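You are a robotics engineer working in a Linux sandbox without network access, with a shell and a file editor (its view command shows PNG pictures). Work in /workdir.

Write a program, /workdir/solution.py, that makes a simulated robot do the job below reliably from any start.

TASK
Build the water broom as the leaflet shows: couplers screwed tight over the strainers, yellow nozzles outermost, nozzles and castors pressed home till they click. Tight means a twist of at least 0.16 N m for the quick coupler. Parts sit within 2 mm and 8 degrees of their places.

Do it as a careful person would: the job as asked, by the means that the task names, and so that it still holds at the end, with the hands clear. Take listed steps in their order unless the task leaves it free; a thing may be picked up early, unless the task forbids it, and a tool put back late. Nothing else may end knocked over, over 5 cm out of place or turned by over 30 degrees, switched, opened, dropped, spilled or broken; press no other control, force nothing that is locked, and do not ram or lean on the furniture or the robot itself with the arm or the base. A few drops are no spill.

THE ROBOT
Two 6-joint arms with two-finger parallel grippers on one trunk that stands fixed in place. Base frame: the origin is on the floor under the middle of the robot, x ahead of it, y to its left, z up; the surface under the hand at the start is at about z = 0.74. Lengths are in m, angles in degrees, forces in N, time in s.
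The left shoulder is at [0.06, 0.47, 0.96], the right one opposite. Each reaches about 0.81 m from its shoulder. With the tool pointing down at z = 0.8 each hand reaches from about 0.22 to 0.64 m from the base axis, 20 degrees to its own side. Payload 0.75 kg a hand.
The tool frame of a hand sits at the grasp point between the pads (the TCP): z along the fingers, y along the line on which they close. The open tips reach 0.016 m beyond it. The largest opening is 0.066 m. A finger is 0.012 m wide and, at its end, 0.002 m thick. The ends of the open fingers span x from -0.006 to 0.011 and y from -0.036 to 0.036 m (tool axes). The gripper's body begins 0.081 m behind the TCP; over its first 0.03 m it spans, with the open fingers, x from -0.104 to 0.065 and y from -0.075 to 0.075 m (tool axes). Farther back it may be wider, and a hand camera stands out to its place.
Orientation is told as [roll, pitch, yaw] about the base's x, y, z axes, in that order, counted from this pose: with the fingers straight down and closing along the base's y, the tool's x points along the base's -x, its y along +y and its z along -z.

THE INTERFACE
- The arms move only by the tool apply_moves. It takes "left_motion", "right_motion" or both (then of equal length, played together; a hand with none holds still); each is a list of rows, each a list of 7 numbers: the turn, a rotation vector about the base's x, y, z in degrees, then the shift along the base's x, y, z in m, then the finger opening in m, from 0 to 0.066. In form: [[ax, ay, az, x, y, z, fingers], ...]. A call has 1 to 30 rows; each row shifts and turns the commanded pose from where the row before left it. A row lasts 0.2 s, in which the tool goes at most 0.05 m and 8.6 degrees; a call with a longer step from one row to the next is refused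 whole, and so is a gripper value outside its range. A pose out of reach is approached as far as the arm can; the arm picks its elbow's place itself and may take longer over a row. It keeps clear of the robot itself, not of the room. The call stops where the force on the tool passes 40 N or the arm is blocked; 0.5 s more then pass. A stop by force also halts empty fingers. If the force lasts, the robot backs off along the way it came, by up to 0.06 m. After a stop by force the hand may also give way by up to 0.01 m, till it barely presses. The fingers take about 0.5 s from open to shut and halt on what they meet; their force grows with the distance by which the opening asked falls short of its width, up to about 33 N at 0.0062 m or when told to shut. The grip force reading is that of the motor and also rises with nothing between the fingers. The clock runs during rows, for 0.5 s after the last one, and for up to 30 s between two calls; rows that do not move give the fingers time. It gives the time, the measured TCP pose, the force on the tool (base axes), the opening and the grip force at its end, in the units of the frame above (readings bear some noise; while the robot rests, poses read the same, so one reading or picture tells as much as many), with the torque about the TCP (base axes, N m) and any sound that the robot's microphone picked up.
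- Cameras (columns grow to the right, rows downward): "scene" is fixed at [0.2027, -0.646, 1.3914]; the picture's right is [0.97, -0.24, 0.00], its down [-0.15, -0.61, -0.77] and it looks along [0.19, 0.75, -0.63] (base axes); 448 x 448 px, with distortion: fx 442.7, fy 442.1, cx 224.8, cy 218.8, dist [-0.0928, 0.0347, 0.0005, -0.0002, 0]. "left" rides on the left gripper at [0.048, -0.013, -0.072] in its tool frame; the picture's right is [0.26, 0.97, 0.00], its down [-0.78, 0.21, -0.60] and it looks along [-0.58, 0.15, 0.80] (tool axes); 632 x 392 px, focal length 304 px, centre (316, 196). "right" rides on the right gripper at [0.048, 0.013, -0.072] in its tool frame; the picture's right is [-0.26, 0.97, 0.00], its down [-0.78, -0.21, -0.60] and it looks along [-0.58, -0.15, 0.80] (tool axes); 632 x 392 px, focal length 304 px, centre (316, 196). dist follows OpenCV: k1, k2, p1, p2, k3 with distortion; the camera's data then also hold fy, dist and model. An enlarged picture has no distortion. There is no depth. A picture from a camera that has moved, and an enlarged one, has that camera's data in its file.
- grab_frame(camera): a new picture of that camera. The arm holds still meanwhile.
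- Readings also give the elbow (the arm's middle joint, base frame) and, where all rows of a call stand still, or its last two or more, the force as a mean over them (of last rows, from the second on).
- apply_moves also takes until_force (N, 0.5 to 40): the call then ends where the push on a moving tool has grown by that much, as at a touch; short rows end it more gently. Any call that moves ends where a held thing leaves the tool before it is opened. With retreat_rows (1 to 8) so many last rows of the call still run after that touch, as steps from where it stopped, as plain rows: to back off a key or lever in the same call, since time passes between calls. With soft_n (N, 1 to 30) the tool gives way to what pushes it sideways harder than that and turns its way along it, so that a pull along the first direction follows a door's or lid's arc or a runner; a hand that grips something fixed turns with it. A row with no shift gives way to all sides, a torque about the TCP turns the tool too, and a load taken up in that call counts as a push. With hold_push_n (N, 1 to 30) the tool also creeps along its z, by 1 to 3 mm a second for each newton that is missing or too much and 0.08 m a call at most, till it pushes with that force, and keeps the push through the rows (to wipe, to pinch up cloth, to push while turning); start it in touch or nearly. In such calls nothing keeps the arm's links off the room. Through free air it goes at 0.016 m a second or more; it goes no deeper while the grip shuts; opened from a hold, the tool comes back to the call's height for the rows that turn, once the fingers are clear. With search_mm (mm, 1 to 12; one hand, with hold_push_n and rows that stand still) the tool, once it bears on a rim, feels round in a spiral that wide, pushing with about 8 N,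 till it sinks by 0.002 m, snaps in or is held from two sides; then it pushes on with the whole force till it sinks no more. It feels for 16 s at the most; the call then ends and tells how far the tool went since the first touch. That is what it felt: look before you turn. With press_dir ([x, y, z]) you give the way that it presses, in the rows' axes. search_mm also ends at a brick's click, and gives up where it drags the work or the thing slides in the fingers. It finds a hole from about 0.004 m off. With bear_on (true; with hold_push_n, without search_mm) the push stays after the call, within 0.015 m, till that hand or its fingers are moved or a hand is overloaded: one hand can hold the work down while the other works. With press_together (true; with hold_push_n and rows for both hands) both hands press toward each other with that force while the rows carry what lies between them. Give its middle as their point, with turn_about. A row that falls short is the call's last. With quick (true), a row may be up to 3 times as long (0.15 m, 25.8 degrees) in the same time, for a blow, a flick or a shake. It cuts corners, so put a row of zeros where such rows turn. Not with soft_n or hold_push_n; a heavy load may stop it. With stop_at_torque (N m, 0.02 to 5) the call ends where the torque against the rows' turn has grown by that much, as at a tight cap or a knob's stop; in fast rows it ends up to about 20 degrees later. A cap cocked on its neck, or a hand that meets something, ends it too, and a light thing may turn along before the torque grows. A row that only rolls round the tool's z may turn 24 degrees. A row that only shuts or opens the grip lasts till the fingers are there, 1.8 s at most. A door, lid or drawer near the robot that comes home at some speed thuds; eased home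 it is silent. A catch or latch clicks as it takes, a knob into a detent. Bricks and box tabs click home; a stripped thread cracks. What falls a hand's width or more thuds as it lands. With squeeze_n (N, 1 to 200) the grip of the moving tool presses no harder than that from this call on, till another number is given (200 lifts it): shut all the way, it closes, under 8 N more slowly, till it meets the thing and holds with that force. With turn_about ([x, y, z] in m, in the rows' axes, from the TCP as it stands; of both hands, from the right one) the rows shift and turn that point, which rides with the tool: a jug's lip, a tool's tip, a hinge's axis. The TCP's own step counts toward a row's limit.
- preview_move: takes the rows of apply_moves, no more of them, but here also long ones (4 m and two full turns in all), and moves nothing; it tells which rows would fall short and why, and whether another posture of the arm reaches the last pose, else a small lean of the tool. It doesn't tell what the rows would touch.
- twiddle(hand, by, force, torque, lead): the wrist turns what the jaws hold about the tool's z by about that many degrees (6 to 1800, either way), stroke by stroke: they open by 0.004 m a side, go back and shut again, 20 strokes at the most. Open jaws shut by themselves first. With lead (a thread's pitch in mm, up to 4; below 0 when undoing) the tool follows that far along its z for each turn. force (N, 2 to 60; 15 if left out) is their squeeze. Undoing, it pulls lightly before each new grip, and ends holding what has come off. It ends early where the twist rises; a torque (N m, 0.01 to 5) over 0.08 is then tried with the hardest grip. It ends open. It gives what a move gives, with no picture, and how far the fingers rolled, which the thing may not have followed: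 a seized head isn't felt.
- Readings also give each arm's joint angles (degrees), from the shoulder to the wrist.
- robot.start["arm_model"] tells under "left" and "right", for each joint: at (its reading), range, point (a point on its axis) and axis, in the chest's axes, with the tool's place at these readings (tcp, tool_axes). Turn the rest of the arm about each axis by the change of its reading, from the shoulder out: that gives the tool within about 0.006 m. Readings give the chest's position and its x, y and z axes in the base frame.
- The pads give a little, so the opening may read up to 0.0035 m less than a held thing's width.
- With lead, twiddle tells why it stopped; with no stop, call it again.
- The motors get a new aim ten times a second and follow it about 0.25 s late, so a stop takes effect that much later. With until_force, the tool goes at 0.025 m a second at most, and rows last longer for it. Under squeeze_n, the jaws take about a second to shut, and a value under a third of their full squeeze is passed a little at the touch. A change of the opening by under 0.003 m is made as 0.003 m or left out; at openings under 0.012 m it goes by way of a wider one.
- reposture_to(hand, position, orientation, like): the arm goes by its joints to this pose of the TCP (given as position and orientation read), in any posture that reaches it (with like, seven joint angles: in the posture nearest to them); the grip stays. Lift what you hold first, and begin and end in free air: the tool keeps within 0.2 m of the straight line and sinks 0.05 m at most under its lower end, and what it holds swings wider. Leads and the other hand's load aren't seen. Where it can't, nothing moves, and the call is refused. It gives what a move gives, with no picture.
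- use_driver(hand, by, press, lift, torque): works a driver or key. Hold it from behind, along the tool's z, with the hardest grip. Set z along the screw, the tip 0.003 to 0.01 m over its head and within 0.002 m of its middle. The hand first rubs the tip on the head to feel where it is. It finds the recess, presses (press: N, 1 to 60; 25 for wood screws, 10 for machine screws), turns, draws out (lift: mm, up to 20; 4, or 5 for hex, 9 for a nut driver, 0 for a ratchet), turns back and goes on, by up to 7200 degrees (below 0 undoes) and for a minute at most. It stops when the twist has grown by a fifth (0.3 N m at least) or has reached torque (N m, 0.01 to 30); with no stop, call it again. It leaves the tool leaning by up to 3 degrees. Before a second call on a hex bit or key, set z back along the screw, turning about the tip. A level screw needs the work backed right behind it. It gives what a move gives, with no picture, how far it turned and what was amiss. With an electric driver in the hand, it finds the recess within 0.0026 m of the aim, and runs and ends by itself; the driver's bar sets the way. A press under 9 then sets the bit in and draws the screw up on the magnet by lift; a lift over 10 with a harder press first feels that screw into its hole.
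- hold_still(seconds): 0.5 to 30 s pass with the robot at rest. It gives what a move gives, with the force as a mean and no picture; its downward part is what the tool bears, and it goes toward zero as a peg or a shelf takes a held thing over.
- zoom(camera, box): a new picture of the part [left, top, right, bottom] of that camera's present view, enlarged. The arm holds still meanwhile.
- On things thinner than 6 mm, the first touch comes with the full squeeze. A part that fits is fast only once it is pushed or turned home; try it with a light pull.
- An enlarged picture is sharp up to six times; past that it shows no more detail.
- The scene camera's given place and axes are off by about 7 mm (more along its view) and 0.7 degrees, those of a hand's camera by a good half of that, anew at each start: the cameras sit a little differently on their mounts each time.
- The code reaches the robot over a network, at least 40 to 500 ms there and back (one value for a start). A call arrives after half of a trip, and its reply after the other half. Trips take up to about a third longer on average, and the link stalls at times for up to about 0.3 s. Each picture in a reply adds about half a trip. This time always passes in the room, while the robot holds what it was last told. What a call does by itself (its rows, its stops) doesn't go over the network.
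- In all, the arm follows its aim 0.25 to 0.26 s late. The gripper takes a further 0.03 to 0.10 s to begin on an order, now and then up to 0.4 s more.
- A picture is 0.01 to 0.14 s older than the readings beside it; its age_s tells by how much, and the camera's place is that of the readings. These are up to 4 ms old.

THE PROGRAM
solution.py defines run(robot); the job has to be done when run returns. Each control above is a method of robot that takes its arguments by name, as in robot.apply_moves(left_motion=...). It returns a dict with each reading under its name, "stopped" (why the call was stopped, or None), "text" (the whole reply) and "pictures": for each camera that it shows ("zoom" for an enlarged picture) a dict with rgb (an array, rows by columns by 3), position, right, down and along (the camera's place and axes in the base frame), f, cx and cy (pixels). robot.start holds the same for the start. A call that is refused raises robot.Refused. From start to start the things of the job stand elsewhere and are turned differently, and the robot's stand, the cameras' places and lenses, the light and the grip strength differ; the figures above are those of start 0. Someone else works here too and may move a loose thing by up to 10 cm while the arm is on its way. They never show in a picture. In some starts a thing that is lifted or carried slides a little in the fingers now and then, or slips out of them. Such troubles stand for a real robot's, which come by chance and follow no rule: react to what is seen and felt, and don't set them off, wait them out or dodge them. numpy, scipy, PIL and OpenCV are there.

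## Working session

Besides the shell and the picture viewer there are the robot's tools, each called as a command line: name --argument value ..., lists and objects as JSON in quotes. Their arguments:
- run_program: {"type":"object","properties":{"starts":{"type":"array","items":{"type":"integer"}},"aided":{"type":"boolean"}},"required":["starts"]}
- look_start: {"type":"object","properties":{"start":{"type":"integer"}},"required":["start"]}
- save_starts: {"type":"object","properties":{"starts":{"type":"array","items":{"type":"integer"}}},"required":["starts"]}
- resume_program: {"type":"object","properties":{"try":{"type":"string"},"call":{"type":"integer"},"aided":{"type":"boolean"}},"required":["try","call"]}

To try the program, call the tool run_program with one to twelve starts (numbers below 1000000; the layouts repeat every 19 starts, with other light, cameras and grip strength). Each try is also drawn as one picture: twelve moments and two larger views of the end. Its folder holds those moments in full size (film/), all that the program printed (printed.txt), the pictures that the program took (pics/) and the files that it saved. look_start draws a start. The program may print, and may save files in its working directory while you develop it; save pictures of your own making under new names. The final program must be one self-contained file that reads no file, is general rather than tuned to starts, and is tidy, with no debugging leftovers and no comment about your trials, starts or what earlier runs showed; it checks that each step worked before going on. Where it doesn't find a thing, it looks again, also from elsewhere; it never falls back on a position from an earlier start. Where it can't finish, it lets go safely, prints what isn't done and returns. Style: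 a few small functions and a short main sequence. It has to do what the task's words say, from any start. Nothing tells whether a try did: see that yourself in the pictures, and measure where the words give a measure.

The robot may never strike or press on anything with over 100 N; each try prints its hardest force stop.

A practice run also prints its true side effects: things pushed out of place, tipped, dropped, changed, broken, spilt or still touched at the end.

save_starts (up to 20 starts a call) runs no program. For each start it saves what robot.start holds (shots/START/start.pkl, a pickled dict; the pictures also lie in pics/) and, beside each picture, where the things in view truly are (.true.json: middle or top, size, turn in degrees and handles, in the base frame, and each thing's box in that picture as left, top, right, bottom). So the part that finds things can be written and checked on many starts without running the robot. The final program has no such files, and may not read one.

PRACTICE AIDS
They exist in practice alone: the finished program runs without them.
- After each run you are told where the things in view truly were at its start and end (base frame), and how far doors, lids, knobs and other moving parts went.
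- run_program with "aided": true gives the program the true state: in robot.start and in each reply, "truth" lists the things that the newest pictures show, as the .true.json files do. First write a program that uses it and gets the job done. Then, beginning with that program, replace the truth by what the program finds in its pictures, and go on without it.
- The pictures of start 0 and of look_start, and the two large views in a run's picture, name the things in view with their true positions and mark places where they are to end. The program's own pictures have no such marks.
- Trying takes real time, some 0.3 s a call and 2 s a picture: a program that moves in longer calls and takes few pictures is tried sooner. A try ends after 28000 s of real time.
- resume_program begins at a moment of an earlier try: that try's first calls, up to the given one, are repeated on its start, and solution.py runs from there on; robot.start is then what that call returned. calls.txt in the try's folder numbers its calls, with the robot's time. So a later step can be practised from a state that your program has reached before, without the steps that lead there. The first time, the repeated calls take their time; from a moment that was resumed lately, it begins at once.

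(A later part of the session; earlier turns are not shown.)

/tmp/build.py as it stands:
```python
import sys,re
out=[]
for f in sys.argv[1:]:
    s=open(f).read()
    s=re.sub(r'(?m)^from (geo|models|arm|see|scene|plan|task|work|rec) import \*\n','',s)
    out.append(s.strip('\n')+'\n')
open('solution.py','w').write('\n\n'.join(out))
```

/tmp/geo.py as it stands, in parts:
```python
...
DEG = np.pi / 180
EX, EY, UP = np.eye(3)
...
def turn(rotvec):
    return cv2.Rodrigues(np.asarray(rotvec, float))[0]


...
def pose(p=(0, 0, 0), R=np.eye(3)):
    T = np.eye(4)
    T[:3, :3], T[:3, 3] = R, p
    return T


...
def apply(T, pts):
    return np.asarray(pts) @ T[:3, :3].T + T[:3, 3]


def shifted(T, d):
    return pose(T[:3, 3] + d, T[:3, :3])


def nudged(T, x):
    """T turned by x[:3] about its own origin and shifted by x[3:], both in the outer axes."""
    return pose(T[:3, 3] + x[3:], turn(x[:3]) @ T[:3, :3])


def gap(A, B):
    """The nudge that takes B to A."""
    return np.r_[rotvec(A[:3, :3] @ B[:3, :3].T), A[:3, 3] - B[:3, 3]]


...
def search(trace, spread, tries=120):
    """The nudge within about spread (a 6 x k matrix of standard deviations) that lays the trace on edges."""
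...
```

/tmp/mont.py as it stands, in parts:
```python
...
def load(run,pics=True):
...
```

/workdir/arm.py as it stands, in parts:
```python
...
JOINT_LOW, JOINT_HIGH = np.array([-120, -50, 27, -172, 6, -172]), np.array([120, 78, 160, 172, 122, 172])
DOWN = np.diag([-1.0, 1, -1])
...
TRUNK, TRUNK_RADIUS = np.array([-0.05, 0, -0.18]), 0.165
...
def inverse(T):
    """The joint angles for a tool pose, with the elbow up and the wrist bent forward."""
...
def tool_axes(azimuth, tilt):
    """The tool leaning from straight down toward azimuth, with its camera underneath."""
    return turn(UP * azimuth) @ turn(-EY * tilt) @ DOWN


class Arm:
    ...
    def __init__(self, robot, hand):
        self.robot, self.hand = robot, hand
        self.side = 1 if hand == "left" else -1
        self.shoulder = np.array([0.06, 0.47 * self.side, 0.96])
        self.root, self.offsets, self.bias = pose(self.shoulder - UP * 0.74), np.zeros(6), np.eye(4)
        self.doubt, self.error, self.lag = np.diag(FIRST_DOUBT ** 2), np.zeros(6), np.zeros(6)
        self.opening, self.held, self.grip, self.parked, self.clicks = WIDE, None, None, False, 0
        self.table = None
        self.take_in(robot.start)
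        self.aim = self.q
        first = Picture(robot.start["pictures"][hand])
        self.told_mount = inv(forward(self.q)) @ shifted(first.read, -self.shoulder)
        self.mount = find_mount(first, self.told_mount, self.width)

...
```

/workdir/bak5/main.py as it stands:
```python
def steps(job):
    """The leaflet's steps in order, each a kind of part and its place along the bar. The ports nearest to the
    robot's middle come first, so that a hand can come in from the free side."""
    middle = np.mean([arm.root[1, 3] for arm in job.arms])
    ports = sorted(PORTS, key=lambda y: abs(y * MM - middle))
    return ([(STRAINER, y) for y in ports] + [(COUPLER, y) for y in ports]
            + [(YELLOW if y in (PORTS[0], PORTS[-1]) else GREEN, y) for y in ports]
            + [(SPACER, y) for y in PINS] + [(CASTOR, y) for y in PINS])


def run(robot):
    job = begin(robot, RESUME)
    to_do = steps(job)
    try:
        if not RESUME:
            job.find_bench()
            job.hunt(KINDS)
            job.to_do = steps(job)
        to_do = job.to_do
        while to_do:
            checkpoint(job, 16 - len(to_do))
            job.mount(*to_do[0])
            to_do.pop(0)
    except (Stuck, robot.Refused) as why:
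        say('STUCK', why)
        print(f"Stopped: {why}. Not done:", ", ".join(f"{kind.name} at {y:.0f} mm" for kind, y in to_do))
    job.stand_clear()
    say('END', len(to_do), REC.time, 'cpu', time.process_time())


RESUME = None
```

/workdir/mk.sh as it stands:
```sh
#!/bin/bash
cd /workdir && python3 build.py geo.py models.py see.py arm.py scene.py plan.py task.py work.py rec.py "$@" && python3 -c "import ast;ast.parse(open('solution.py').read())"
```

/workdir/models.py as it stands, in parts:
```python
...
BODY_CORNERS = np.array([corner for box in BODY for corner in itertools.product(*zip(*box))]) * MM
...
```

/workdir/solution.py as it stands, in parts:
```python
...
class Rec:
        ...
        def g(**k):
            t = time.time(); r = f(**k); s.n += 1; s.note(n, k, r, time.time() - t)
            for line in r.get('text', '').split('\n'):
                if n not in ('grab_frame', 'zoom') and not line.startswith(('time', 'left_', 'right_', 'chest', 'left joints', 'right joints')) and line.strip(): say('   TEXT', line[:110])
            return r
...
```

```bash
cd /workdir; cat sim.py; cat lg.sh sm.sh ov.py ck.py t18.py
```

```text
from ck import *
import types
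exec(open('main.py').read().split('def run')[0])
def simulate(arms,parts,todo,verbose=False):
    out=[]; n=0; worst=9; tmax=0
    for kind,y in todo:
        if not any(p.kind is kind and not p.seated for p in parts): out.append(f'NO {kind.name}'); continue
        for tries in range(8):
            t=time.time(); P=Planner(arms,parts,kind,y); m=P.best(); tmax=max(tmax,time.time()-t)
            if m is None or m.merit<-7.5: out.append(f'FAIL {kind.name} {y} {m and round(m.merit,1)} '+str([(p.centre*1e3,p.T[:3,2]) for p in parts if p.kind is kind and not p.seated])); break
            p=m.part; g=m.grasp; n+=1
            if verbose: print(kind.name,y,p.kind.name,p.centre*1e3,p.T[:3,2],g.arm.hand,round(g.tilt/DEG),'girth',g.hold.girth,'direct',m.direct,round(m.merit,2),round(g.merit,2),round(time.time()-t,1))
            if m.direct:
                w,T=setting(g,seatings(kind,y,5),P.round_seat(P.others(p))); p.T=T; p.seated=True
                if m.merit<-0.7: out.append(f'{kind.name[:4]}{y:.0f}:{m.merit:.1f}/{g.merit:.1f}/{w:.1f}')
                break
            w,_,T=P.rest(p,[g._replace(merit=9)])
            if T is None: out.append(f'NOREST {p.kind.name}'); break
            T=shifted(T,UP*(support(Part(p.kind,T).centre)[2]-p.kind.lowest(T)))
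            if m.merit<0 or p.kind is not kind or abs(g.hold.girth-p.kind.holds[0].girth)>1e-6: out.append(f'relay {p.kind.name[:4]}{"" if p.kind is kind else "(clear)"} {m.merit:.1f}/{g.merit:.1f} g{g.hold.girth*1e3:.0f}')
            p.T=T; p.moves+=1
        else: out.append(f'LOOP {kind.name} {y}')
    return n,tmax,out
if __name__=='__main__':
  for s in map(int,sys.argv[1].split(',')):
    arms,parts,todo=loadck(SURV[s],0); t=time.time(); todo=steps(types.SimpleNamespace(arms=arms))
    for a in arms: a.error=np.zeros(6)
    for p in parts: p.ground(p.centre+UP)
    n,tmax,out=simulate(arms,parts,todo,len(sys.argv)>2)
    print(s,'moves',n,'t',round(time.time()-t),'tmax',round(tmax),*out,sep=' | ',flush=True)
#!/bin/bash
# lg.sh RUN [from_call] [to_call] [width]: compact log
awk -v a=${2:-0} -v b=${3:-99999} '{n=substr($1,2)+0; if(n>=a&&n<=b)print}' runs/$1/say.txt | grep -v "  spot\|  go \|  stroke\|TEXT stopped in row" | sed 's/ TEXT the//; s/tool went since the first touch//; s/  */ /g; s/\[ /[/g; s/ \]/]/g' | cut -c1-${4:-150}
#!/bin/bash
# sm.sh NNN: summary of each start
for d in runs/$1_start*; do echo "== $d: $(grep END $d/say.txt | cut -c1-60) moves $(grep -c '] move ' $d/say.txt)"; grep "MISHAP\|STUCK\|Traceback" $d/say.txt | sed 's/^\[\([0-9]*\) [0-9]*\] MISHAP \(the \)\?/\1 /' | awk '{n=$1; $1=""; a[$0]=a[$0]" "n} END{for(k in a) print "  "k":"a[k]}' | cut -c1-150; done
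# overlay: python3 ov.py RUN cols scale n... ; uses the state logged at the NEXT call (after the fit)
import sys
from dev import *
from scene import *
KN={k.name:k for k in KINDS}
def over(run,ns,later=1):
    L={e[2]['n']:e for e in load(run,False)}; out=[]
    for n in ns:
        k,r=L[n][1:3]; p=list(r['pictures'].values())[0]; p['rgb']=cv2.imdecode(p['jpg'],1); pic=Picture(p); hand=k['camera']
        m=n
        while L[m][0]!='apply_moves' and m+1 in L and L[m+1][0]!='grab_frame': m+=1
        tool,q,mount,w,held,grip=L[m][2]['arms'][hand]; C=tool@mount
        things=[(BENCH,inv(C))]
        scr=[(fingers_shape(w),inv(mount),MM)]
        if held: scr.append((KN[held].shape,inv(mount)@grip,0))
        tr=[Trace(pic,things,np.zeros(3),scr)]
        if held: tr.append(Trace(pic,[(KN[held].shape,inv(mount)@grip)],np.zeros(3),scr[:1]))
        im=np.ascontiguousarray(draw(pic,tr)); cv2.putText(im,str(n),(4,16),0,0.6,(0,255,255),2); out.append(im)
    return out
if __name__=='__main__':
    a=sys.argv; tile(over(a[1],[int(x) for x in a[4:]]),'v/a.png',int(a[2]),float(a[3]))
from work import *
import pickle,time,sys
np.set_printoptions(linewidth=200,suppress=True,precision=1)
KN={k.name:k for k in KINDS}
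def loadck(run,k):
    S=pickle.load(open(f'runs/{run}/ck_{k}.pkl','rb')); parts=[];arms=[]
    for d in S['parts']:
        p=Part(KN[d['kind']],d['T']); vars(p).update({k:v for k,v in d.items() if k!='kind'}); p.hold=p.kind.holds[d.get('hold',0)]; parts.append(p)
    for d in S['arms']:
        a=Arm.__new__(Arm); vars(a).update(d); a.held=None; arms.append(a)
    return arms,parts,[(KN[a],b) for a,b in S['rest']['to_do']]
import glob,json
from mont import load
TN={'jet strainer':STRAINER,'quick coupler':COUPLER,'yellow nozzle':YELLOW,'green nozzle':GREEN,'height spacer':SPACER,'swivel castor':CASTOR}
SURV={s:('027' if s in(1,4,6,12) else '029' if s>15 else '028')+f'_start{s}' for s in range(19)}
def truth(s):
    out={}
    for f in glob.glob(f'shots/{s}/pics/*.true.json'):
        for t in json.load(open(f))['things']: out[(t['name'],tuple(t['centre']))]=t
    return list(out.values())
def origin(arms):
    g=np.mean([a.shoulder-a.root[:3,3] for a in arms],0)
    return np.array([0.55+0.05*round((g[0]-0.55)/0.05),-0.005+0.05*round((g[1]+0.005)/0.05),0.74])
import runpy,types,os,pickle,sys
from mont import load
import numpy as np,cv2
os.makedirs('/tmp/replay',exist_ok=True)
L=load(sys.argv[1],False); os.chdir('/tmp/replay')
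def rep(e):
    r=dict(e[2]); r['pictures']={c:dict(p,rgb=cv2.imdecode(p['jpg'],1)) for c,p in r['pictures'].items()}; return r
class R:
    Refused=type('Refused',(Exception,),{}); start=rep(L[0]); i=0
    def __getattr__(s,n):
        def f(**k):
            s.i+=1
            if s.i>=len(L): print('END OF LOG',n); sys.exit()
            assert L[s.i][0]==n,(s.i,n,L[s.i][0]); return rep(L[s.i])
        return f
runpy.run_path('/workdir/solution.py')['run'](R())
```

```bash
cd /workdir && python3 ov.py 031_start40 2 1.2 696 697 2>&1 | tail -3; ./lg.sh 031_start40 670 720 220
```

```text
[670 1478] aligned [-0.1 -0.1 0.7 0.4 0.4 -0.1]
[672 1493] left : [0.0025, 0.0014, -0.0159]
[674 1493] inhand 0.91 [0.9 4.2 -0.5 1.3 -0.4 -2.] w 20.6 bench True 0.72 646 1 [-0.1 0.5 -0.3 0.9 0.1 0.5]
[674 1493] foot [1.6 0.1 -16.8] lean 5.3 [-0.6 0.7 -0.4]
[676 1497] aligned [0.4 -1.1 2.9 -0.8 -0.3 -0.8]
[678 1516] left : [0.0017, 0.001, -0.0001]
[681 1517] inhand 0.85 [-0.1 -0.8 0. -1.8 0.3 2.6] w 20.6 bench True 0.7 510 3 [0.2 0.7 0.1 0.4 -0.7 0.3]
[681 1517] foot [5. 0.5 -35.2] lean 1.0 [-2.2 0.3 1.3]
[685 1525] aligned [0.5 -0.3 2.1 -0.3 0.4 -0.7]
[687 1540] left : [0.0047, 0.0017, -0.0329]
[689 1540] inhand 0.89 [-0.1 -0.3 0.1 -0.2 0.1 0.2] w 20.6 bench True 0.7 509 1 [0. 0.4 -0.1 0.1 -0.1 -0.4]
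[689 1540] foot [5.7 0.2 -35.8] lean 1.1 [-1.7 1.8 3.6]
[693 1548] aligned [0.3 -0.1 -0.3 -0.1 0.5 0.5]
[695 1555] left : [0.0013, 0.0015, -0.0327]
[697 1555] inhand 0.9 [0. 0.5 -0. 0.3 -0. -0.3] w 20.6 bench True 0.67 487 12 [0.5 1. 0.6 0.6 -0.2 0.3]
[697 1555] foot [4.2 0.5 -35.6] lean 1.0 [-0.8 -0.4 4.1]
[702 1565] aligned [0.7 0. 1.8 -1.7 1.3 -1.3]
[704 1575] left : [0.0042, 0.0009, -0.0326]
[706 1575] inhand 0.92 [0. 0.9 -0. -0.1 0. 0.2] w 20.6 bench True 0.68 479 12 [0.1 -1.4 -0.2 -1. -0.1 0.1]
[706 1575] foot [5.6 0.2 -35.2] lean 0.4 [-0.4 0. -0.2]
[709 1582] aligned [0.3 -0.5 0.2 -0.2 0.4 0.5]
[711 1598] left : [0.0043, 0.0013, -0.033]
[713 1598] inhand 0.89 [0.1 0.1 -0. -0. -0.1 0.] w 20.6 bench True 0.68 471 12 [0.3 -0.5 0.3 -0.2 0. 0.1]
[713 1598] foot [5.5 0.4 -35.3] lean 0.1 [-1.3 1.3 4.1]
[717 1607] aligned [0.1 -1.2 0.9 0.9 0.9 0.4]
[719 1617] left : [0.0045, 0.0, -0.0329]
```

View /workdir/v/a.png

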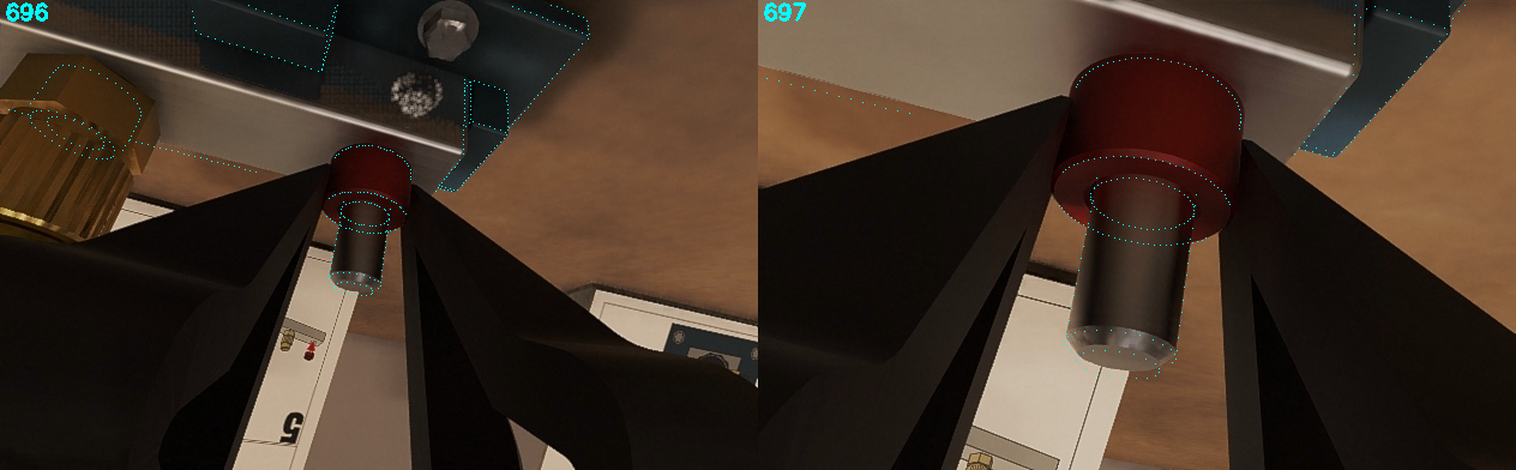

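```bash
cd /workdir && mkdir -p bak8 && cp geo.py models.py see.py arm.py scene.py plan.py task.py work.py rec.py main.py bak8/ && cat > t23.py <<'E'
# all "would meet the robot's body" events
import glob,sys
from mont import load
from arm import *
np.set_printoptions(linewidth=200,suppress=True,precision=0)
for run in sorted(glob.glob('runs/03[01]_start*')+glob.glob('runs/02[6-9]_start*')):
    try: L=load(run[5:],False)
    except Exception as e: print(run,e); continue
    for i,(n,k,r,dt) in enumerate(L):
        t=r.get('text','')
        if 'body' in t or 'itself' in t:
            hand='left' if 'left_motion' in k else 'right'
            tool,q,*_=r['arms'][hand] if r.get('arms') else (None,None)
            line=[l for l in t.split('\n') if 'body' in l or 'itself' in l][0]
            axes = Rotation.from_euler("xyz", r[hand + "_orientation"], degrees=True).as_matrix() @ DOWN
            T=pose(r[hand+'_position'],axes)
            print(run[5:],r['n'],hand,T[:3,3]*1e3,T[:3,2]*100,np.array(r[hand+'_joint angles']),line[:100])
E
OMP_NUM_THREADS=1 python3 t23.py
```

```text
031_start40 229 right [ 316. -132.  814.] [ 51. -39. -77.] [ 70.  36.   0.  97. -41.  68. -51.] right hand out of reach, approached as far as the arm can: row 25 (row 25: the arm would meet the ro
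031_start40 551 left [308. 205. 806.] [ 44. -27. -86.] [ 53.  12.   0. 139. -93.  11. -64.] left hand out of reach, approached as far as the arm can: row 28 (row 28: the arm would meet the rob
031_start40 555 left [312. 206. 796.] [ 44. -26. -86.] [  52.   14.    0.  139. -101.   11.  -57.] left hand out of reach, approached as far as the arm can: row 2 (row 2: the arm would meet the robot
031_start40 556 left [312. 206. 796.] [ 44. -26. -86.] [  52.   14.    0.  139. -101.   11.  -57.] left hand out of reach, approached as far as the arm can: row 1 (row 1: the arm would meet the robot
031_start40 557 left [312. 206. 797.] [ 44. -26. -86.] [  52.   14.    0.  139. -101.   11.  -57.] left hand out of reach, approached as far as the arm can: row 1 (row 1: the arm would meet the robot
031_start40 558 left [313. 206. 797.] [ 44. -26. -86.] [  52.   14.    0.  139. -101.   11.  -57.] left hand out of reach, approached as far as the arm can: row 1 (row 1: the arm would meet the robot
031_start45 323 left [331.   4. 830.] [ 68.   5. -73.] [ 74.  42.   0.  82. -52.  58. -76.] left hand out of reach, approached as far as the arm can: row 28 (row 28: the arm would meet the rob
031_start45 324 left [331.   4. 830.] [ 68.   4. -73.] [ 74.  42.   0.  82. -52.  58. -76.] left hand out of reach, approached as far as the arm can: row 1 (row 1: the arm would meet the robot
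031_start45 434 right [334. -22. 822.] [ 66.  -4. -75.] [ 73.  40.   0.  87. -52.  55. -72.] right hand out of reach, approached as far as the arm can: row 29 (row 29: the arm would meet the ro
031_start45 435 right [334. -21. 822.] [ 66.  -4. -75.] [ 73.  40.   0.  87. -52.  55. -72.] right hand out of reach, approached as far as the arm can: row 1 (row 1: the arm would meet the robo
031_start45 577 left [339.   4. 828.] [ 69.   4. -73.] [ 73.  42.   0.  82. -53.  57. -76.] left hand out of reach, approached as far as the arm can: row 29 (row 29: the arm would meet the rob
031_start45 578 left [339.   4. 828.] [ 69.   4. -73.] [ 73.  42.   0.  82. -53.  57. -76.] left hand out of reach, approached as far as the arm can: row 1 (row 1: the arm would meet the robot
031_start55 206 right [317. -41. 778.] [ 40.  14. -91.] [ 66.  36.   0.  99. -35.  33. -99.] right hand out of reach, approached as far as the arm can: row 3 (row 3: the arm would meet the robo
031_start55 207 right [317. -41. 778.] [ 40.  14. -91.] [ 66.  36.   0.  98. -35.  33. -99.] right hand out of reach, approached as far as the arm can: row 1 (row 1: the arm would meet the robo
031_start55 208 right [317. -41. 778.] [ 40.  14. -91.] [ 66.  36.   0.  98. -35.  33. -99.] right hand out of reach, approached as far as the arm can: row 1 (row 1: the arm would meet the robo
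031_start55 209 right [318. -41. 778.] [ 40.  14. -91.] [ 66.  36.   0.  98. -35.  33. -99.] right hand out of reach, approached as far as the arm can: row 1 (row 1: the arm would meet the robo
```

```bash
cd /workdir && cat > e10.py <<'E'
import pickle
def run(robot):
    rng=np.random.default_rng(1); out=[]
    r=robot.start; hand='left'; sh=np.array([0.06,0.47,0.96])
    axes = Rotation.from_euler("xyz", r[hand + "_orientation"], degrees=True).as_matrix() @ DOWN
    T0=pose(r[hand+'_position'],axes)
    robot.apply_moves(right_motion=[[0,0,0,-0.005,-0.04,0.005,0.066]]*8)
    while len(out)<700:
        y=rng.uniform(-0.12,0.5); z=rng.uniform(0.75,0.92); az=rng.uniform(-130,80)*DEG; tilt=rng.uniform(-35,66)*DEG
        roll=rng.choice([0,0,0,90,-90,20,-20])*DEG
        R=tool_axes(az,tilt)@turn(UP*roll)
        def ok(x):
            q=inverse(pose(np.array([x,y,z])-sh,R))/DEG
            return np.minimum(q-JOINT_LOW,JOINT_HIGH-q).min()>1
        if not all(ok(x) for x in (0.40,0.36,0.32,0.28)): continue
        T=pose((0.40,y,z),R); g=gap(T,T0)
        rows=[[*(g[:3]/DEG).tolist(),*g[3:].tolist(),0.04]]+[[0,0,0,-0.006,0,0,0.04]]*29
        try: t=robot.preview_move(left_motion=rows)['text']
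        except robot.Refused as e: t='REFUSED '+str(e)
        out.append((T,t))
        if len(out)<6: print(t)
    pickle.dump(out,open('probe.pkl','wb'))
E
cp solution.py solution_keep.py; sed -i 's/self.mount = find_mount(first, self.told_mount, self.width)/self.mount = find_mount(first, self.told_mount, self.width)[1]/' arm.py; python3 build.py geo.py models.py see.py arm.py e10.py; tail -5 solution.py
```

```text
        try: t=robot.preview_move(left_motion=rows)['text']
        except robot.Refused as e: t='REFUSED '+str(e)
        out.append((T,t))
        if len(out)<6: print(t)
    pickle.dump(out,open('probe.pkl','wb'))
```

run_program --starts '[0]' --aided true

```text
start 0: the program ran to its end; ended at 35 s after 701 calls; force stops 0; side effects: none; picture: runs/032_start0/film.png
truly, at the start (base frame, m): jet strainer middle [0.485, 0.117, 0.75], turned 96.0 degrees; jet strainer middle [0.374, 0.276, 0.75], turned 76.0 degrees; jet strainer middle [0.279, -0.112, 0.75], turned -61.0 degrees; jet strainer middle [0.445, -0.008, 0.747], turned -171.0 degrees; height spacer middle [0.41, 0.031, 0.764], turned -53.0 degrees; height spacer middle [0.449, -0.122, 0.764], turned -177.0 degrees; quick coupler middle [0.509, 0.215, 0.753], turned 146.0 degrees; quick coupler middle [0.309, 0.05, 0.753], turned 97.0 degrees; quick coupler middle [0.339, -0.082, 0.753], turned -76.0 degrees; quick coupler middle [0.384, 0.133, 0.77], turned 93.0 degrees; yellow nozzle middle [0.471, -0.004, 0.75], turned 24.0 degrees; green nozzle middle [0.271, -0.044, 0.75], turned 176.0 degrees; green nozzle middle [0.345, -0.248, 0.75], turned -136.0 degrees; yellow nozzle middle [0.408, -0.264, 0.75], turned -82.0 degrees; swivel castor middle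 [0.28, 0.007, 0.752], turned -150.0 degrees; swivel castor middle [0.522, -0.236, 0.752], turned -103.0 degrees
truly, at the end (base frame, m): jet strainer middle [0.485, 0.117, 0.75], turned 96.0 degrees; jet strainer middle [0.374, 0.276, 0.75], turned 76.0 degrees; jet strainer middle [0.279, -0.112, 0.75], turned -61.0 degrees; jet strainer middle [0.445, -0.008, 0.747], turned -171.0 degrees; height spacer middle [0.41, 0.031, 0.764], turned -53.0 degrees; height spacer middle [0.449, -0.122, 0.764], turned -177.0 degrees; quick coupler middle [0.509, 0.215, 0.753], turned 146.0 degrees; quick coupler middle [0.339, -0.082, 0.753], turned -76.0 degrees; quick coupler middle [0.384, 0.133, 0.77], turned 93.0 degrees; yellow nozzle middle [0.471, -0.004, 0.75], turned 24.0 degrees; green nozzle middle [0.271, -0.044, 0.75], turned 176.0 degrees; green nozzle middle [0.345, -0.248, 0.75], turned -136.0 degrees; yellow nozzle middle [0.408, -0.264, 0.75], turned -82.0 degrees; swivel castor middle [0.28, 0.007, 0.752], turned -150.0 degrees; swivel castor middle [0.522, -0.236, 0.752], turned -103.0 degrees; scrap dish middle [0.385, 0.38, 0.752], turned -90.0 degrees
every row is in reach
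every row is in reach
every row is in reach
every row is in reach
every row is in reach
```

```bash
cd /workdir && ./mk.sh main.py; python3 - <<'E'
import pickle,collections,re
o=pickle.load(open('runs/032_start0/probe.pkl','rb'))
c=collections.Counter(re.sub(r'[-\d.]+','N',t)[:200] for T,t in o)
for k,v in c.most_common(12): print(v,k)
print([t for T,t in o if 'body' in t][:3])
E
```

```text
467 every row is in reach
42 left hand would fall short: row N, N, N, N, N, N, N, N, N, N, N, N, N, N, N, N, N, N, N, N, N, N, N, N, N, N, N, N, N, N (row N: joint N at its end (N is at the shoulder); short by N m and N degrees; 
38 left hand would fall short: row N, N (row N: the arm would meet the robot's body; short by N m and N degrees; no clear posture reaches the last pose from here; it does with the tool turned by [N, N, N
34 left hand would fall short: row N, N, N (row N: the arm would meet the robot's body; short by N m and N degrees; no clear posture reaches the last pose from here; it does with the tool turned by [N, N
30 left hand would fall short: row N (row N: the arm would meet the robot's body; short by N m and N degrees; no clear posture reaches the last pose from here; it does with the tool turned by [N, N, N] d
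14 left hand would fall short: row N, N, N, N (row N: the arm would meet the robot's body; short by N m and N degrees; no clear posture reaches the last pose from here; it does with the tool turned by [N
11 left hand would fall short: row N, N, N, N, N, N (row N: the arm would meet the robot's body; short by N m and N degrees; no clear posture reaches the last pose from here; it does with the tool turned
9 left hand would fall short: row N, N, N, N, N (row N: the arm would meet the robot's body; short by N m and N degrees; no clear posture reaches the last pose from here; it does with the tool turned by
8 left hand would fall short: row N, N, N, N, N, N, N, N (row N: the arm would meet the robot's body; short by N m and N degrees; no clear posture reaches the last pose from here; it does with the tool 
7 left hand would fall short: row N, N, N, N, N, N, N, N, N (row N: the arm would meet the robot's body; short by N m and N degrees; no clear posture reaches the last pose from here)
6 left hand would fall short: row N, N, N, N, N, N, N, N, N (row N: the arm would meet the robot's body; short by N m and N degrees; no clear posture reaches the last pose from here; it does with the to
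5 left hand would fall short: row N, N, N, N, N, N, N (row N: the arm would meet the robot's body; short by N m and N degrees; no clear posture reaches the last pose from here; it does with the tool tur
["left hand would fall short: row 28, 29, 30 (row 28: the arm would meet the robot's body; short by 0.009 m and 0.0 degrees; no clear posture reaches the last pose from here; it does with the tool turned by [-15.0, 25.0, 6.0] degrees about the base axes)", "left hand would fall short: row 29, 30 (row 29: the arm would meet the robot's body; short by 0.006 m and 0.0 degrees; no clear posture reaches the last pose from here; it does with the tool turned by [-9.0, 12.0, 1.0] degrees about the base axes)", "left hand would fall short: row 30 (row 30: the arm would meet the robot's body; short by 0.005 m and 0.0 degrees; no clear posture reaches the last pose from here; it does with the tool turned by [-8.0, 11.0, 6.0] degrees about the base axes)"]
```

View /workdir/runs/032_start0/film.png

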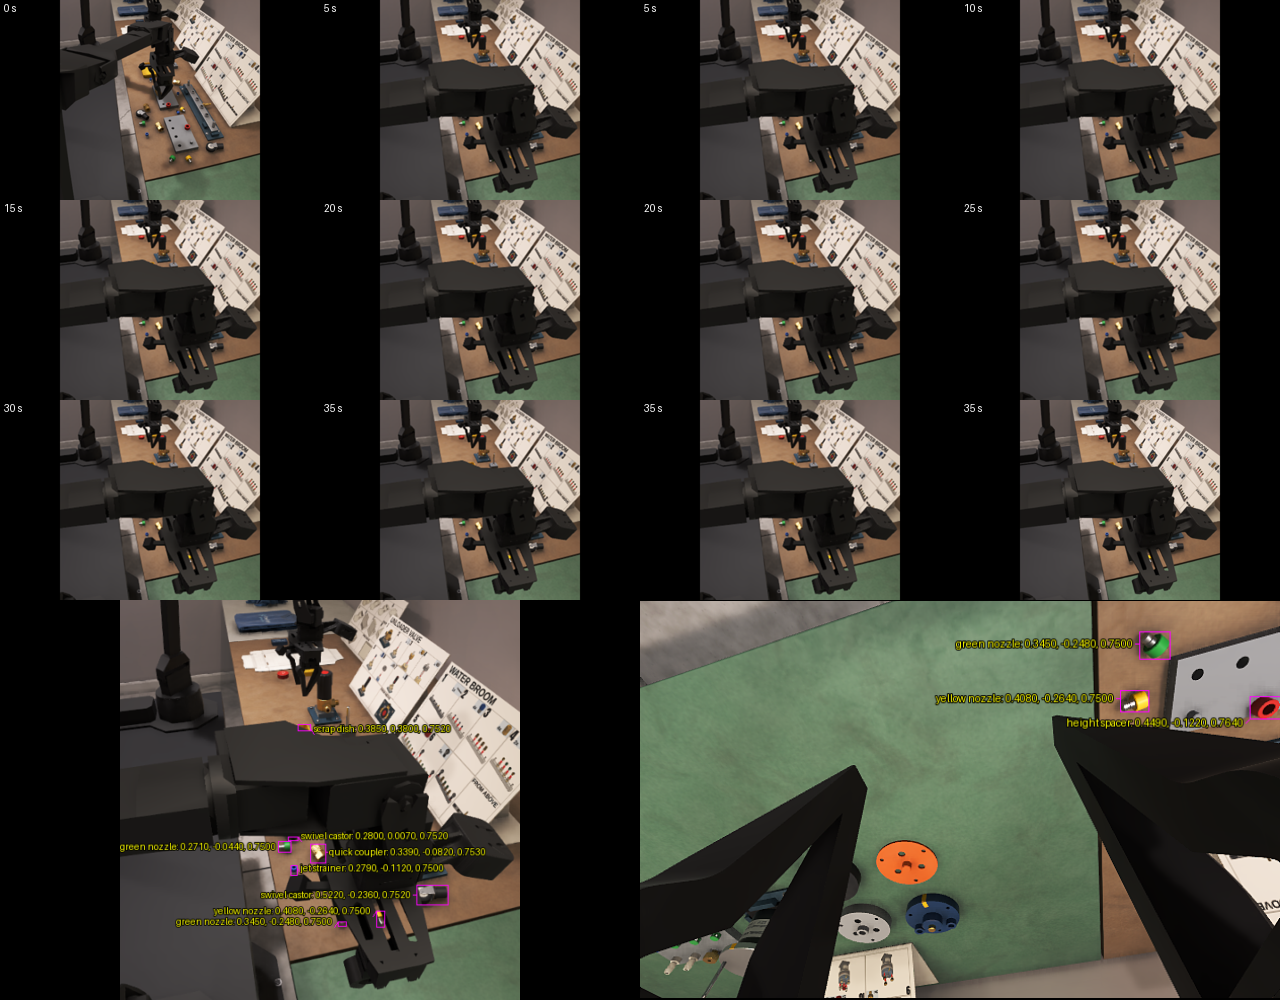

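```bash
cd /workdir && cat > t24.py <<'E'
import pickle,re
from arm import *
np.set_printoptions(linewidth=200,suppress=True,precision=1)
o=pickle.load(open('runs/032_start0/probe.pkl','rb')); sh=np.array([0.06,0.47,0.96])
B=[];F=[]
for T,t in o:
    m=re.search(r"\(row (\d+): the arm would meet the robot's body",t)
    if m: B.append(shifted(T,-EX*0.006*(int(m.group(1))-1.5)))
    elif 'every row' in t: F.append(shifted(T,-EX*0.006*29))
print(len(B),len(F))
def cur(T):
    out,_,up=(apply(T,BODY_CORNERS)-sh-TRUNK).T
    return (np.hypot(out,up.clip(0)).min()-TRUNK_RADIUS)*1e3
b=np.array([cur(T) for T in B]); f=np.array([cur(T) for T in F])
print('boundary',np.percentile(b,[0,5,25,50,75,95,100])); print('free',np.percentile(f,[0,5,25,50]))
for k in np.argsort(-b)[::4]:
    T=B[k]; print(round(b[k]),T[:3,3]*1e3,'z',T[:3,2]*10,'x',T[:3,0]*10,inverse(shifted(T,-sh))/DEG)
E
python3 t24.py
```

```text
186 467
boundary [-54.8 -29.5 -10.5  -2.7   2.   10.4  22.5]
free [-56.9 -17.2  12.2  31.3]
23 [229.  472.9 844.2] z [ 1.2 -2.1 -9.7] x [-4.7  8.5 -2.4] [ 17.3  -8.8 147.3 -21.5  40.6  94.3]
13 [235.  453.8 887.5] z [ 5.2 -4.3 -7.4] x [-7.5  1.7 -6.3] [ 44.3 -22.7 156.4 -54.3  55.6  99.5]
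11 [271.  494.9 809.2] z [ 3.5 -0.8 -9.3] x [-2.2 -9.7 -0. ] [ 16.3   3.  151.2 -55.5  12.4  -7.5]
10 [229.   39.4 801.8] z [-0.1 -2.1 -9.8] x [ 0.6  9.8 -2.1] [-66.2  40.3  90.6  -8.9  38.6  33.6]
8 [235.  465.7 800.5] z [  0.5  -0.4 -10. ] x [-5.7  8.2 -0.6] [  0.9   4.6 147.5  -4.9  25.1  60.3]
6 [229.  497.6 791.3] z [-1.1  4.5 -8.9] x [-5.3  7.3  4.4] [-18.   18.6 141.2  36.3  41.6   6.1]
6 [235.  391.8 778. ] z [ -0.3   0.4 -10. ] x [-6.3  7.8  0.5] [-25.4  16.1 141.1   3.   25.5  23. ]
5 [241.  487.3 783.6] z [  0.6  -0.3 -10. ] x [-6.4  7.6 -0.7] [  8.1  10.8 147.   -7.4  19.2  64.9]
5 [247.  414.2 829.2] z [ 3.9 -1.4 -9.1] x [-6.9  6.1 -3.9] [-14.4  -9.9 156.4 -13.5   9.4  38.2]
4 [277.  135.9 751.7] z [ 2.8 -0.7 -9.6] x [-2.3 -9.7 -0. ] [ -63.3   39.9  107.2   31.    25.2 -167.3]
3 [253.  208.6 750.7] z [ 0.3  1.2 -9.9] x [2.2 9.7 1.2] [-56.6  36.9 111.5   8.2  36.6  39.2]
2 [235.   43.7 782.8] z [ 0.4  1.2 -9.9] x [-0.6  9.9  1.2] [-69.6  50.5  74.9   5.   60.5  14.5]
2 [235.   89.3 757.6] z [ -0.8  -0.6 -10. ] x [-5.7  8.2  0. ] [-62.6  44.5  93.3  -8.5  41.9  -0.8]
1 [229.  408.8 775.7] z [-0.8 -1.4 -9.9] x [ 4.9  8.6 -1.6] [-10.4  15.9 143.8 -20.7  24.7 128.6]
1 [235.  171.3 765. ] z [ -0.6   0.1 -10. ] x [2.3 9.7 0. ] [-58.3  35.9 108.4  -3.9  38.1  47.9]
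0 [235.  347.8 807.4] z [ 1.2 -2.4 -9.6] x [-1.   9.6 -2.5] [-26.2   5.2 146.9 -31.8  17.9  86.6]
0 [259.  367.8 769.2] z [ 1.7 -0.7 -9.8] x [-3.6 -9.3 -0. ] [ -28.4   18.1  144.    10.     7.5 -106.9]
0 [265.  357.8 768.5] z [ 2.   5.1 -8.4] x [-3.  -7.8 -5.5] [ -52.3   32.9  126.8   40.2   46.6 -155.8]
0 [235.    4.1 769.9] z [ -0.1   0.2 -10. ] x [ 0.6 10.   0.2] [-69.4  55.1  68.4   0.1  57.5  24.1]
-1 [241.  210.7 776.8] z [ 0.4 -1.2 -9.9] x [-3.1  9.4 -1.3] [-53.6  26.9 122.4  -5.9  23.7  23.6]
-1 [253.  253.4 756. ] z [ 1.9 -1.6 -9.7] x [-7.4  6.3 -2.5] [-49.9  27.3 133.1  23.8   6.  -33.1]
-2 [247.  491.5 775.4] z [ 1.8 -1.1 -9.8] x [-9.6  2.  -2. ] [ 16.4  13.3 149.9 -48.   12.5  75. ]
-2 [259.  432.8 780.7] z [ 3.2 -4.6 -8.3] x [-7.2  4.5 -5.3] [ 22.1  21.7 151.9 -92.6  33.2 148.5]
-3 [229.  394.4 756.6] z [-2.5 -8.6 -4.4] x [-2.1  4.9 -8.4] [ 23.8  52.9 128.  -50.4  63.3 160.8]
-3 [235.  246.8 754.1] z [  0.   0. -10.] x [-7.9  6.2 -0. ] [-52.   30.2 124.2   0.4  25.7 -14.4]
-4 [241.  345.1 772.4] z [ 0.9 -1.2 -9.9] x [-6.1  7.8 -1.5] [-32.   17.2 143.1 -14.1  12.   33.5]
-5 [259.  446.4 750.1] z [ 2.7  4.1 -8.7] x [-8.4  5.5  0. ] [-35.7  30.5 144.9  79.4  29.6 -80.6]
-5 [229.  120.7 821.7] z [ 2.2 -4.7 -8.6] x [-9.  -4.3 -0. ] [-64.   22.8 123.5  -8.5   2.8 -80.8]
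-6 [271.   44.2 753.4] z [ 2.4 -6.5 -7.2] x [-2.5  6.7 -6.9] [ -61.3   45.9  110.9 -164.3   21.1  171.2]
-6 [241.   51.7 777.3] z [ 0.8  2.8 -9.6] x [-2.7 -9.2 -2.9] [ -70.9   55.5   68.    10.4   71.  -149.2]
-7 [253.  369.6 782.5] z [ 2.7  2.5 -9.3] x [-6.8  7.3 -0. ] [-47.   19.  140.5  48.2  29.3 -44.1]
-8 [271.  395.2 827.2] z [ 7.2  3.  -6.3] x [-6.8  0.8 -7.3] [ -63.3   19.4  151.    85.9   51.  -147.6]
-9 [271.  311.5 772.2] z [ 5.1  1.  -8.6] x [-8.4 -1.7 -5.2] [ -58.5   26.5  139.4   85.7   29.1 -151.9]
-9 [253.  388.9 790.3] z [ 3.9  3.1 -8.7] x [-6.8 -5.4 -5. ] [ -51.2   18.3  144.8   63.7   33.8 -148.5]
-10 [265.  480.2 820. ] z [ 6.  -3.5 -7.2] x [-6.2  3.6 -7. ] [ 43.5  12.4 157.8 -96.2  42.3 166.1]
-11 [241.  446.1 760.6] z [ 1.5 -1.5 -9.8] x [-6.9  6.9 -2.2] [  2.5  18.3 151.2 -78.1   9.4 124.6]
-11 [271.   16.3 758.6] z [ 4.9 -3.  -8.1] x [-6.9  4.3 -5.8] [ -74.1   48.7   94.8   70.3   24.6 -105.1]
-13 [259.   45.7 798.1] z [ 4.7  4.4 -7.6] x [-7.6 -2.4 -6.1] [ -78.5   61.1   60.5   33.7   83.6 -113.2]
-13 [247.  201.6 792.9] z [ 2.2 -6.  -7.7] x [-2.6  7.2 -6.4] [ -45.9   25.3  140.2 -145.    27.2  167.1]
-17 [241.  215.4 796. ] z [ 3.9  1.6 -9.1] x [-8.3 -3.6 -4.2] [ -70.1   28.1  119.3   39.5   41.3 -125.3]
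-19 [229.  478.1 791.7] z [-1.3 -6.3 -7.6] x [ 9.8 -2.  -0. ] [  34.7   28.2  134.   -33.5   54.3 -105.2]
-22 [253.  157.3 796.1] z [ 5.4  0.6 -8.4] x [-7.4 -4.3 -5.1] [ -75.4   34.   112.6   53.7   42.3 -145.8]
-25 [313.  -96.7 767.4] z [ 7.4 -2.7 -6.2] x [ 3.4  9.4 -0. ] [-78.3  68.4  58.6  69.4  45.3 -17.1]
-28 [235.  111.9 814.4] z [ 5.1  3.4 -7.9] x [-6.6 -4.4 -6.1] [ -80.2   44.4   89.    36.8   68.7 -134.5]
-30 [277.   78.9 847.5] z [ 9.1 -0.7 -4.1] x [-4.1  0.3 -9.1] [ -84.6   44.1  102.5   84.2   64.7 -143.2]
-35 [295.  124.2 777.6] z [ 6.2  6.1 -4.9] x [-3.5 -3.5 -8.7] [ -76.6   63.9   72.8   48.2   87.  -144. ]
-38 [331.  122.3 762.3] z [ 7.5  4.5 -4.8] x [-5.1  8.6 -0. ] [-74.6  63.4  79.6  60.7  76.2 -53.3]
```

```bash
cd /workdir && awk '{n=substr($1,2)+0; if(n>=320&&n<=330)print}' runs/031_start45/say.txt | cut -c1-250; cat > t25.py <<'E'
import sys
from mont import load
from arm import *
np.set_printoptions(linewidth=200,suppress=True,precision=0)
run,ns=sys.argv[1],[int(a) for a in sys.argv[2:]]
L={e[2]['n']:e for e in load(run,False)}
for n in ns:
    name,k,r,dt=L[n]; hand='left' if 'left_motion' in k else 'right'
    m=n-1
    while hand+'_position' not in L[m][2]: m-=1
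    p=L[m][2]; sh=np.array([0.06,0.47*(1 if hand=='left' else -1),0.96])
    T=pose(p[hand+'_position'],Rotation.from_euler("xyz", p[hand + "_orientation"], degrees=True).as_matrix() @ DOWN)
    print([l for l in r['text'].split('\n') if 'body' in l])
    for i,row in enumerate(k[hand+'_motion']):
        T=nudged(T,np.r_[np.array(row[:3])*DEG,row[3:6]])
        out,_,up=(apply(T,BODY_CORNERS)-sh-TRUNK).T
        if i>len(k[hand+'_motion'])-9: print(i+1,T[:3,3]*1e3,T[:3,2]*100,T[:3,0]*100,inverse(shifted(T,-sh))/DEG,round((np.hypot(out,up.clip(0)).min()-TRUNK_RADIUS)*1e3))
    print('end',np.array(r[hand+'_position'])*1e3,np.array(r[hand+'_joint angles']))
E
python3 t25.py 031_start45 323 324;python3 t25.py 031_start55 205 206; python3 t25.py 031_start40 229 551
```

```text
[320 900]   down [-0.2  0.1  0.4 -0.6 -0.8 -1.5] [-1.9 -1.6  0.7]
[321 903] move coupler [-175.3   -0.9   12.4] [-1. -0.  0.] left tilt 46 direct True merit 2.42
[323 915]    TEXT left hand out of reach, approached as far as the arm can: row 28 (row 28: the arm would meet the robot's body;
[324 916]    TEXT left hand out of reach, approached as far as the arm can: row 1 (row 1: the arm would meet the robot's body; s
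[324 916]   go left [-217.9   -1.2   48.1] miss [ -1.3  -1.    0.6   3.5  -2.7 -43.3] q [-74.1  53.1  70.9  51.6  58.1  76.5]
[324 916] MISHAP the left hand did not get to its place
[324 916] move coupler [-175.3   -0.9   12.4] [-1. -0.  0.] left tilt 62 direct True merit 2.28
[325 920]   go left [-206.7   -1.1   56.2] miss [-0.9 -0.2 -0.6 -1.4 -2.6 10.9] q [-67.9  58.2  63.9  33.   54.4  92.2]
[327 920]   look coupler 0.97 [ 0.5  0.3 -0.1  1.1  2.   0.1] at [-156.5    1.2   12.5] [-10.   -0.    0.1] bench True 0.95 436 1 [ 0.  -0.   0.   0.1 -0.8 -0.3]
["left hand out of reach, approached as far as the arm can: row 28 (row 28: the arm would meet the robot's body; short by 0.005 m and 0.0 degrees)"]
23 [396.  92. 897.] [ 60.  21. -78.] [63. 47. 61.] [-63.  42.  75.  44.  64.  64.] 109
24 [383.  67. 885.] [ 63.  17. -76.] [68. 36. 64.] [-66.  44.  74.  46.  63.  67.] 83
25 [368.  44. 872.] [ 65.  13. -75.] [71. 24. 66.] [-69.  47.  72.  48.  62.  70.] 58
26 [351.  21. 859.] [ 68.   8. -73.] [72. 12. 68.] [-71.  50.  71.  50.  60.  73.] 34
27 [332.  -1. 845.] [ 70.   3. -72.] [72. -1. 70.] [-74.  52.  70.  52.  59.  77.] 10
28 [332.   2. 826.] [ 69.   4. -72.] [72. -1. 70.] [-74.  54.  71.  53.  58.  74.] -1
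29 [332.   3. 810.] [ 70.   4. -72.] [72. -1. 70.] [-74.  56.  71.  54.  57.  72.] -8
30 [333.  -1. 796.] [ 70.   3. -72.] [72.  0. 70.] [-74.  58.  70.  56.  56.  70.] -12
end [331.   4. 830.] [ 74.  42.   0.  82. -52.  58. -76.]
["left hand out of reach, approached as far as the arm can: row 1 (row 1: the arm would meet the robot's body; short by 0.015 m and 0.0 degrees)"]
1 [331.   4. 814.] [ 68.   5. -73.] [73. -2. 68.] [-74.  55.  71.  53.  57.  75.] -4
2 [331.   4. 814.] [ 68.   5. -73.] [73. -2. 68.] [-74.  55.  71.  53.  57.  75.] -4
3 [331.   4. 814.] [ 68.   5. -73.] [73. -2. 68.] [-74.  55.  71.  53.  57.  75.] -4
4 [333.   6. 818.] [ 68.   5. -73.] [73. -1. 68.] [-74.  54.  71.  52.  57.  75.] 0
end [331.   4. 830.] [ 74.  42.   0.  82. -52.  58. -76.]
[]
["right hand out of reach, approached as far as the arm can: row 25 (row 25: the arm would meet the robot's body; short by 0.004 m and 0.0 degrees)"]
22 [ 318. -127.  859.] [ 52. -38. -76.] [ 61. -46.  65.] [ 70.  42.  84. -41.  72. -54.] 30
23 [ 316. -130.  841.] [ 52. -39. -76.] [ 60. -46.  65.] [ 70.  44.  85. -41.  71. -52.] 19
24 [ 316. -130.  826.] [ 52. -39. -76.] [ 61. -46.  65.] [ 70.  46.  86. -42.  69. -50.] 10
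25 [ 316. -130.  810.] [ 52. -39. -76.] [ 61. -46.  65.] [ 70.  47.  86. -42.  67. -49.] 3
26 [ 316. -130.  795.] [ 52. -39. -76.] [ 61. -46.  65.] [ 70.  49.  86. -43.  66. -48.] -3
27 [ 316. -130.  795.] [ 52. -39. -76.] [ 61. -46.  65.] [ 70.  49.  86. -43.  66. -48.] -3
28 [ 316. -130.  795.] [ 52. -39. -76.] [ 61. -46.  65.] [ 70.  49.  86. -43.  66. -48.] -3
29 [ 319. -128.  801.] [ 52. -38. -76.] [ 61. -47.  65.] [ 70.  49.  85. -43.  66. -48.] 2
end [ 316. -132.  814.] [ 70.  36.   0.  97. -41.  68. -51.]
["left hand out of reach, approached as far as the arm can: row 28 (row 28: the arm would meet the robot's body; short by 0.005 m and 0.0 degrees)"]
23 [317. 198. 872.] [ 48. -31. -82.] [ 80. -25.  55.] [-52.  12. 126.  51.  14. 101.] 39
24 [308. 197. 871.] [ 48. -33. -81.] [ 73. -36.  58.] [-54.  11. 128.  58.  13. 100.] 32
25 [306. 200. 843.] [ 47. -30. -83.] [ 74. -38.  55.] [-54.  16. 128.  74.  12.  84.] 18
26 [305. 203. 824.] [ 46. -29. -84.] [ 75. -38.  54.] [-54.  20. 129.  91.  11.  67.] 10
27 [305. 206. 805.] [ 46. -28. -84.] [ 75. -38.  54.] [-54.  24. 129. 107.  13.  50.] 0
28 [305. 208. 786.] [ 46. -27. -84.] [ 75. -38.  53.] [-54.  28. 129. 120.  14.  36.] -10
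29 [305. 208. 786.] [ 46. -27. -84.] [ 75. -38.  53.] [-54.  28. 129. 120.  14.  36.] -10
30 [305. 208. 786.] [ 46. -27. -84.] [ 75. -38.  53.] [-54.  28. 129. 120.  14.  36.] -10
end [308. 205. 806.] [ 53.  12.   0. 139. -93.  11. -64.]Traceback (most recent call last):
  File "/workdir/t25.py", line 14, in <module>
    for i,row in enumerate(k[hand+'_motion']):
                           ~^^^^^^^^^^^^^^^^
KeyError: 'right_motion'
```

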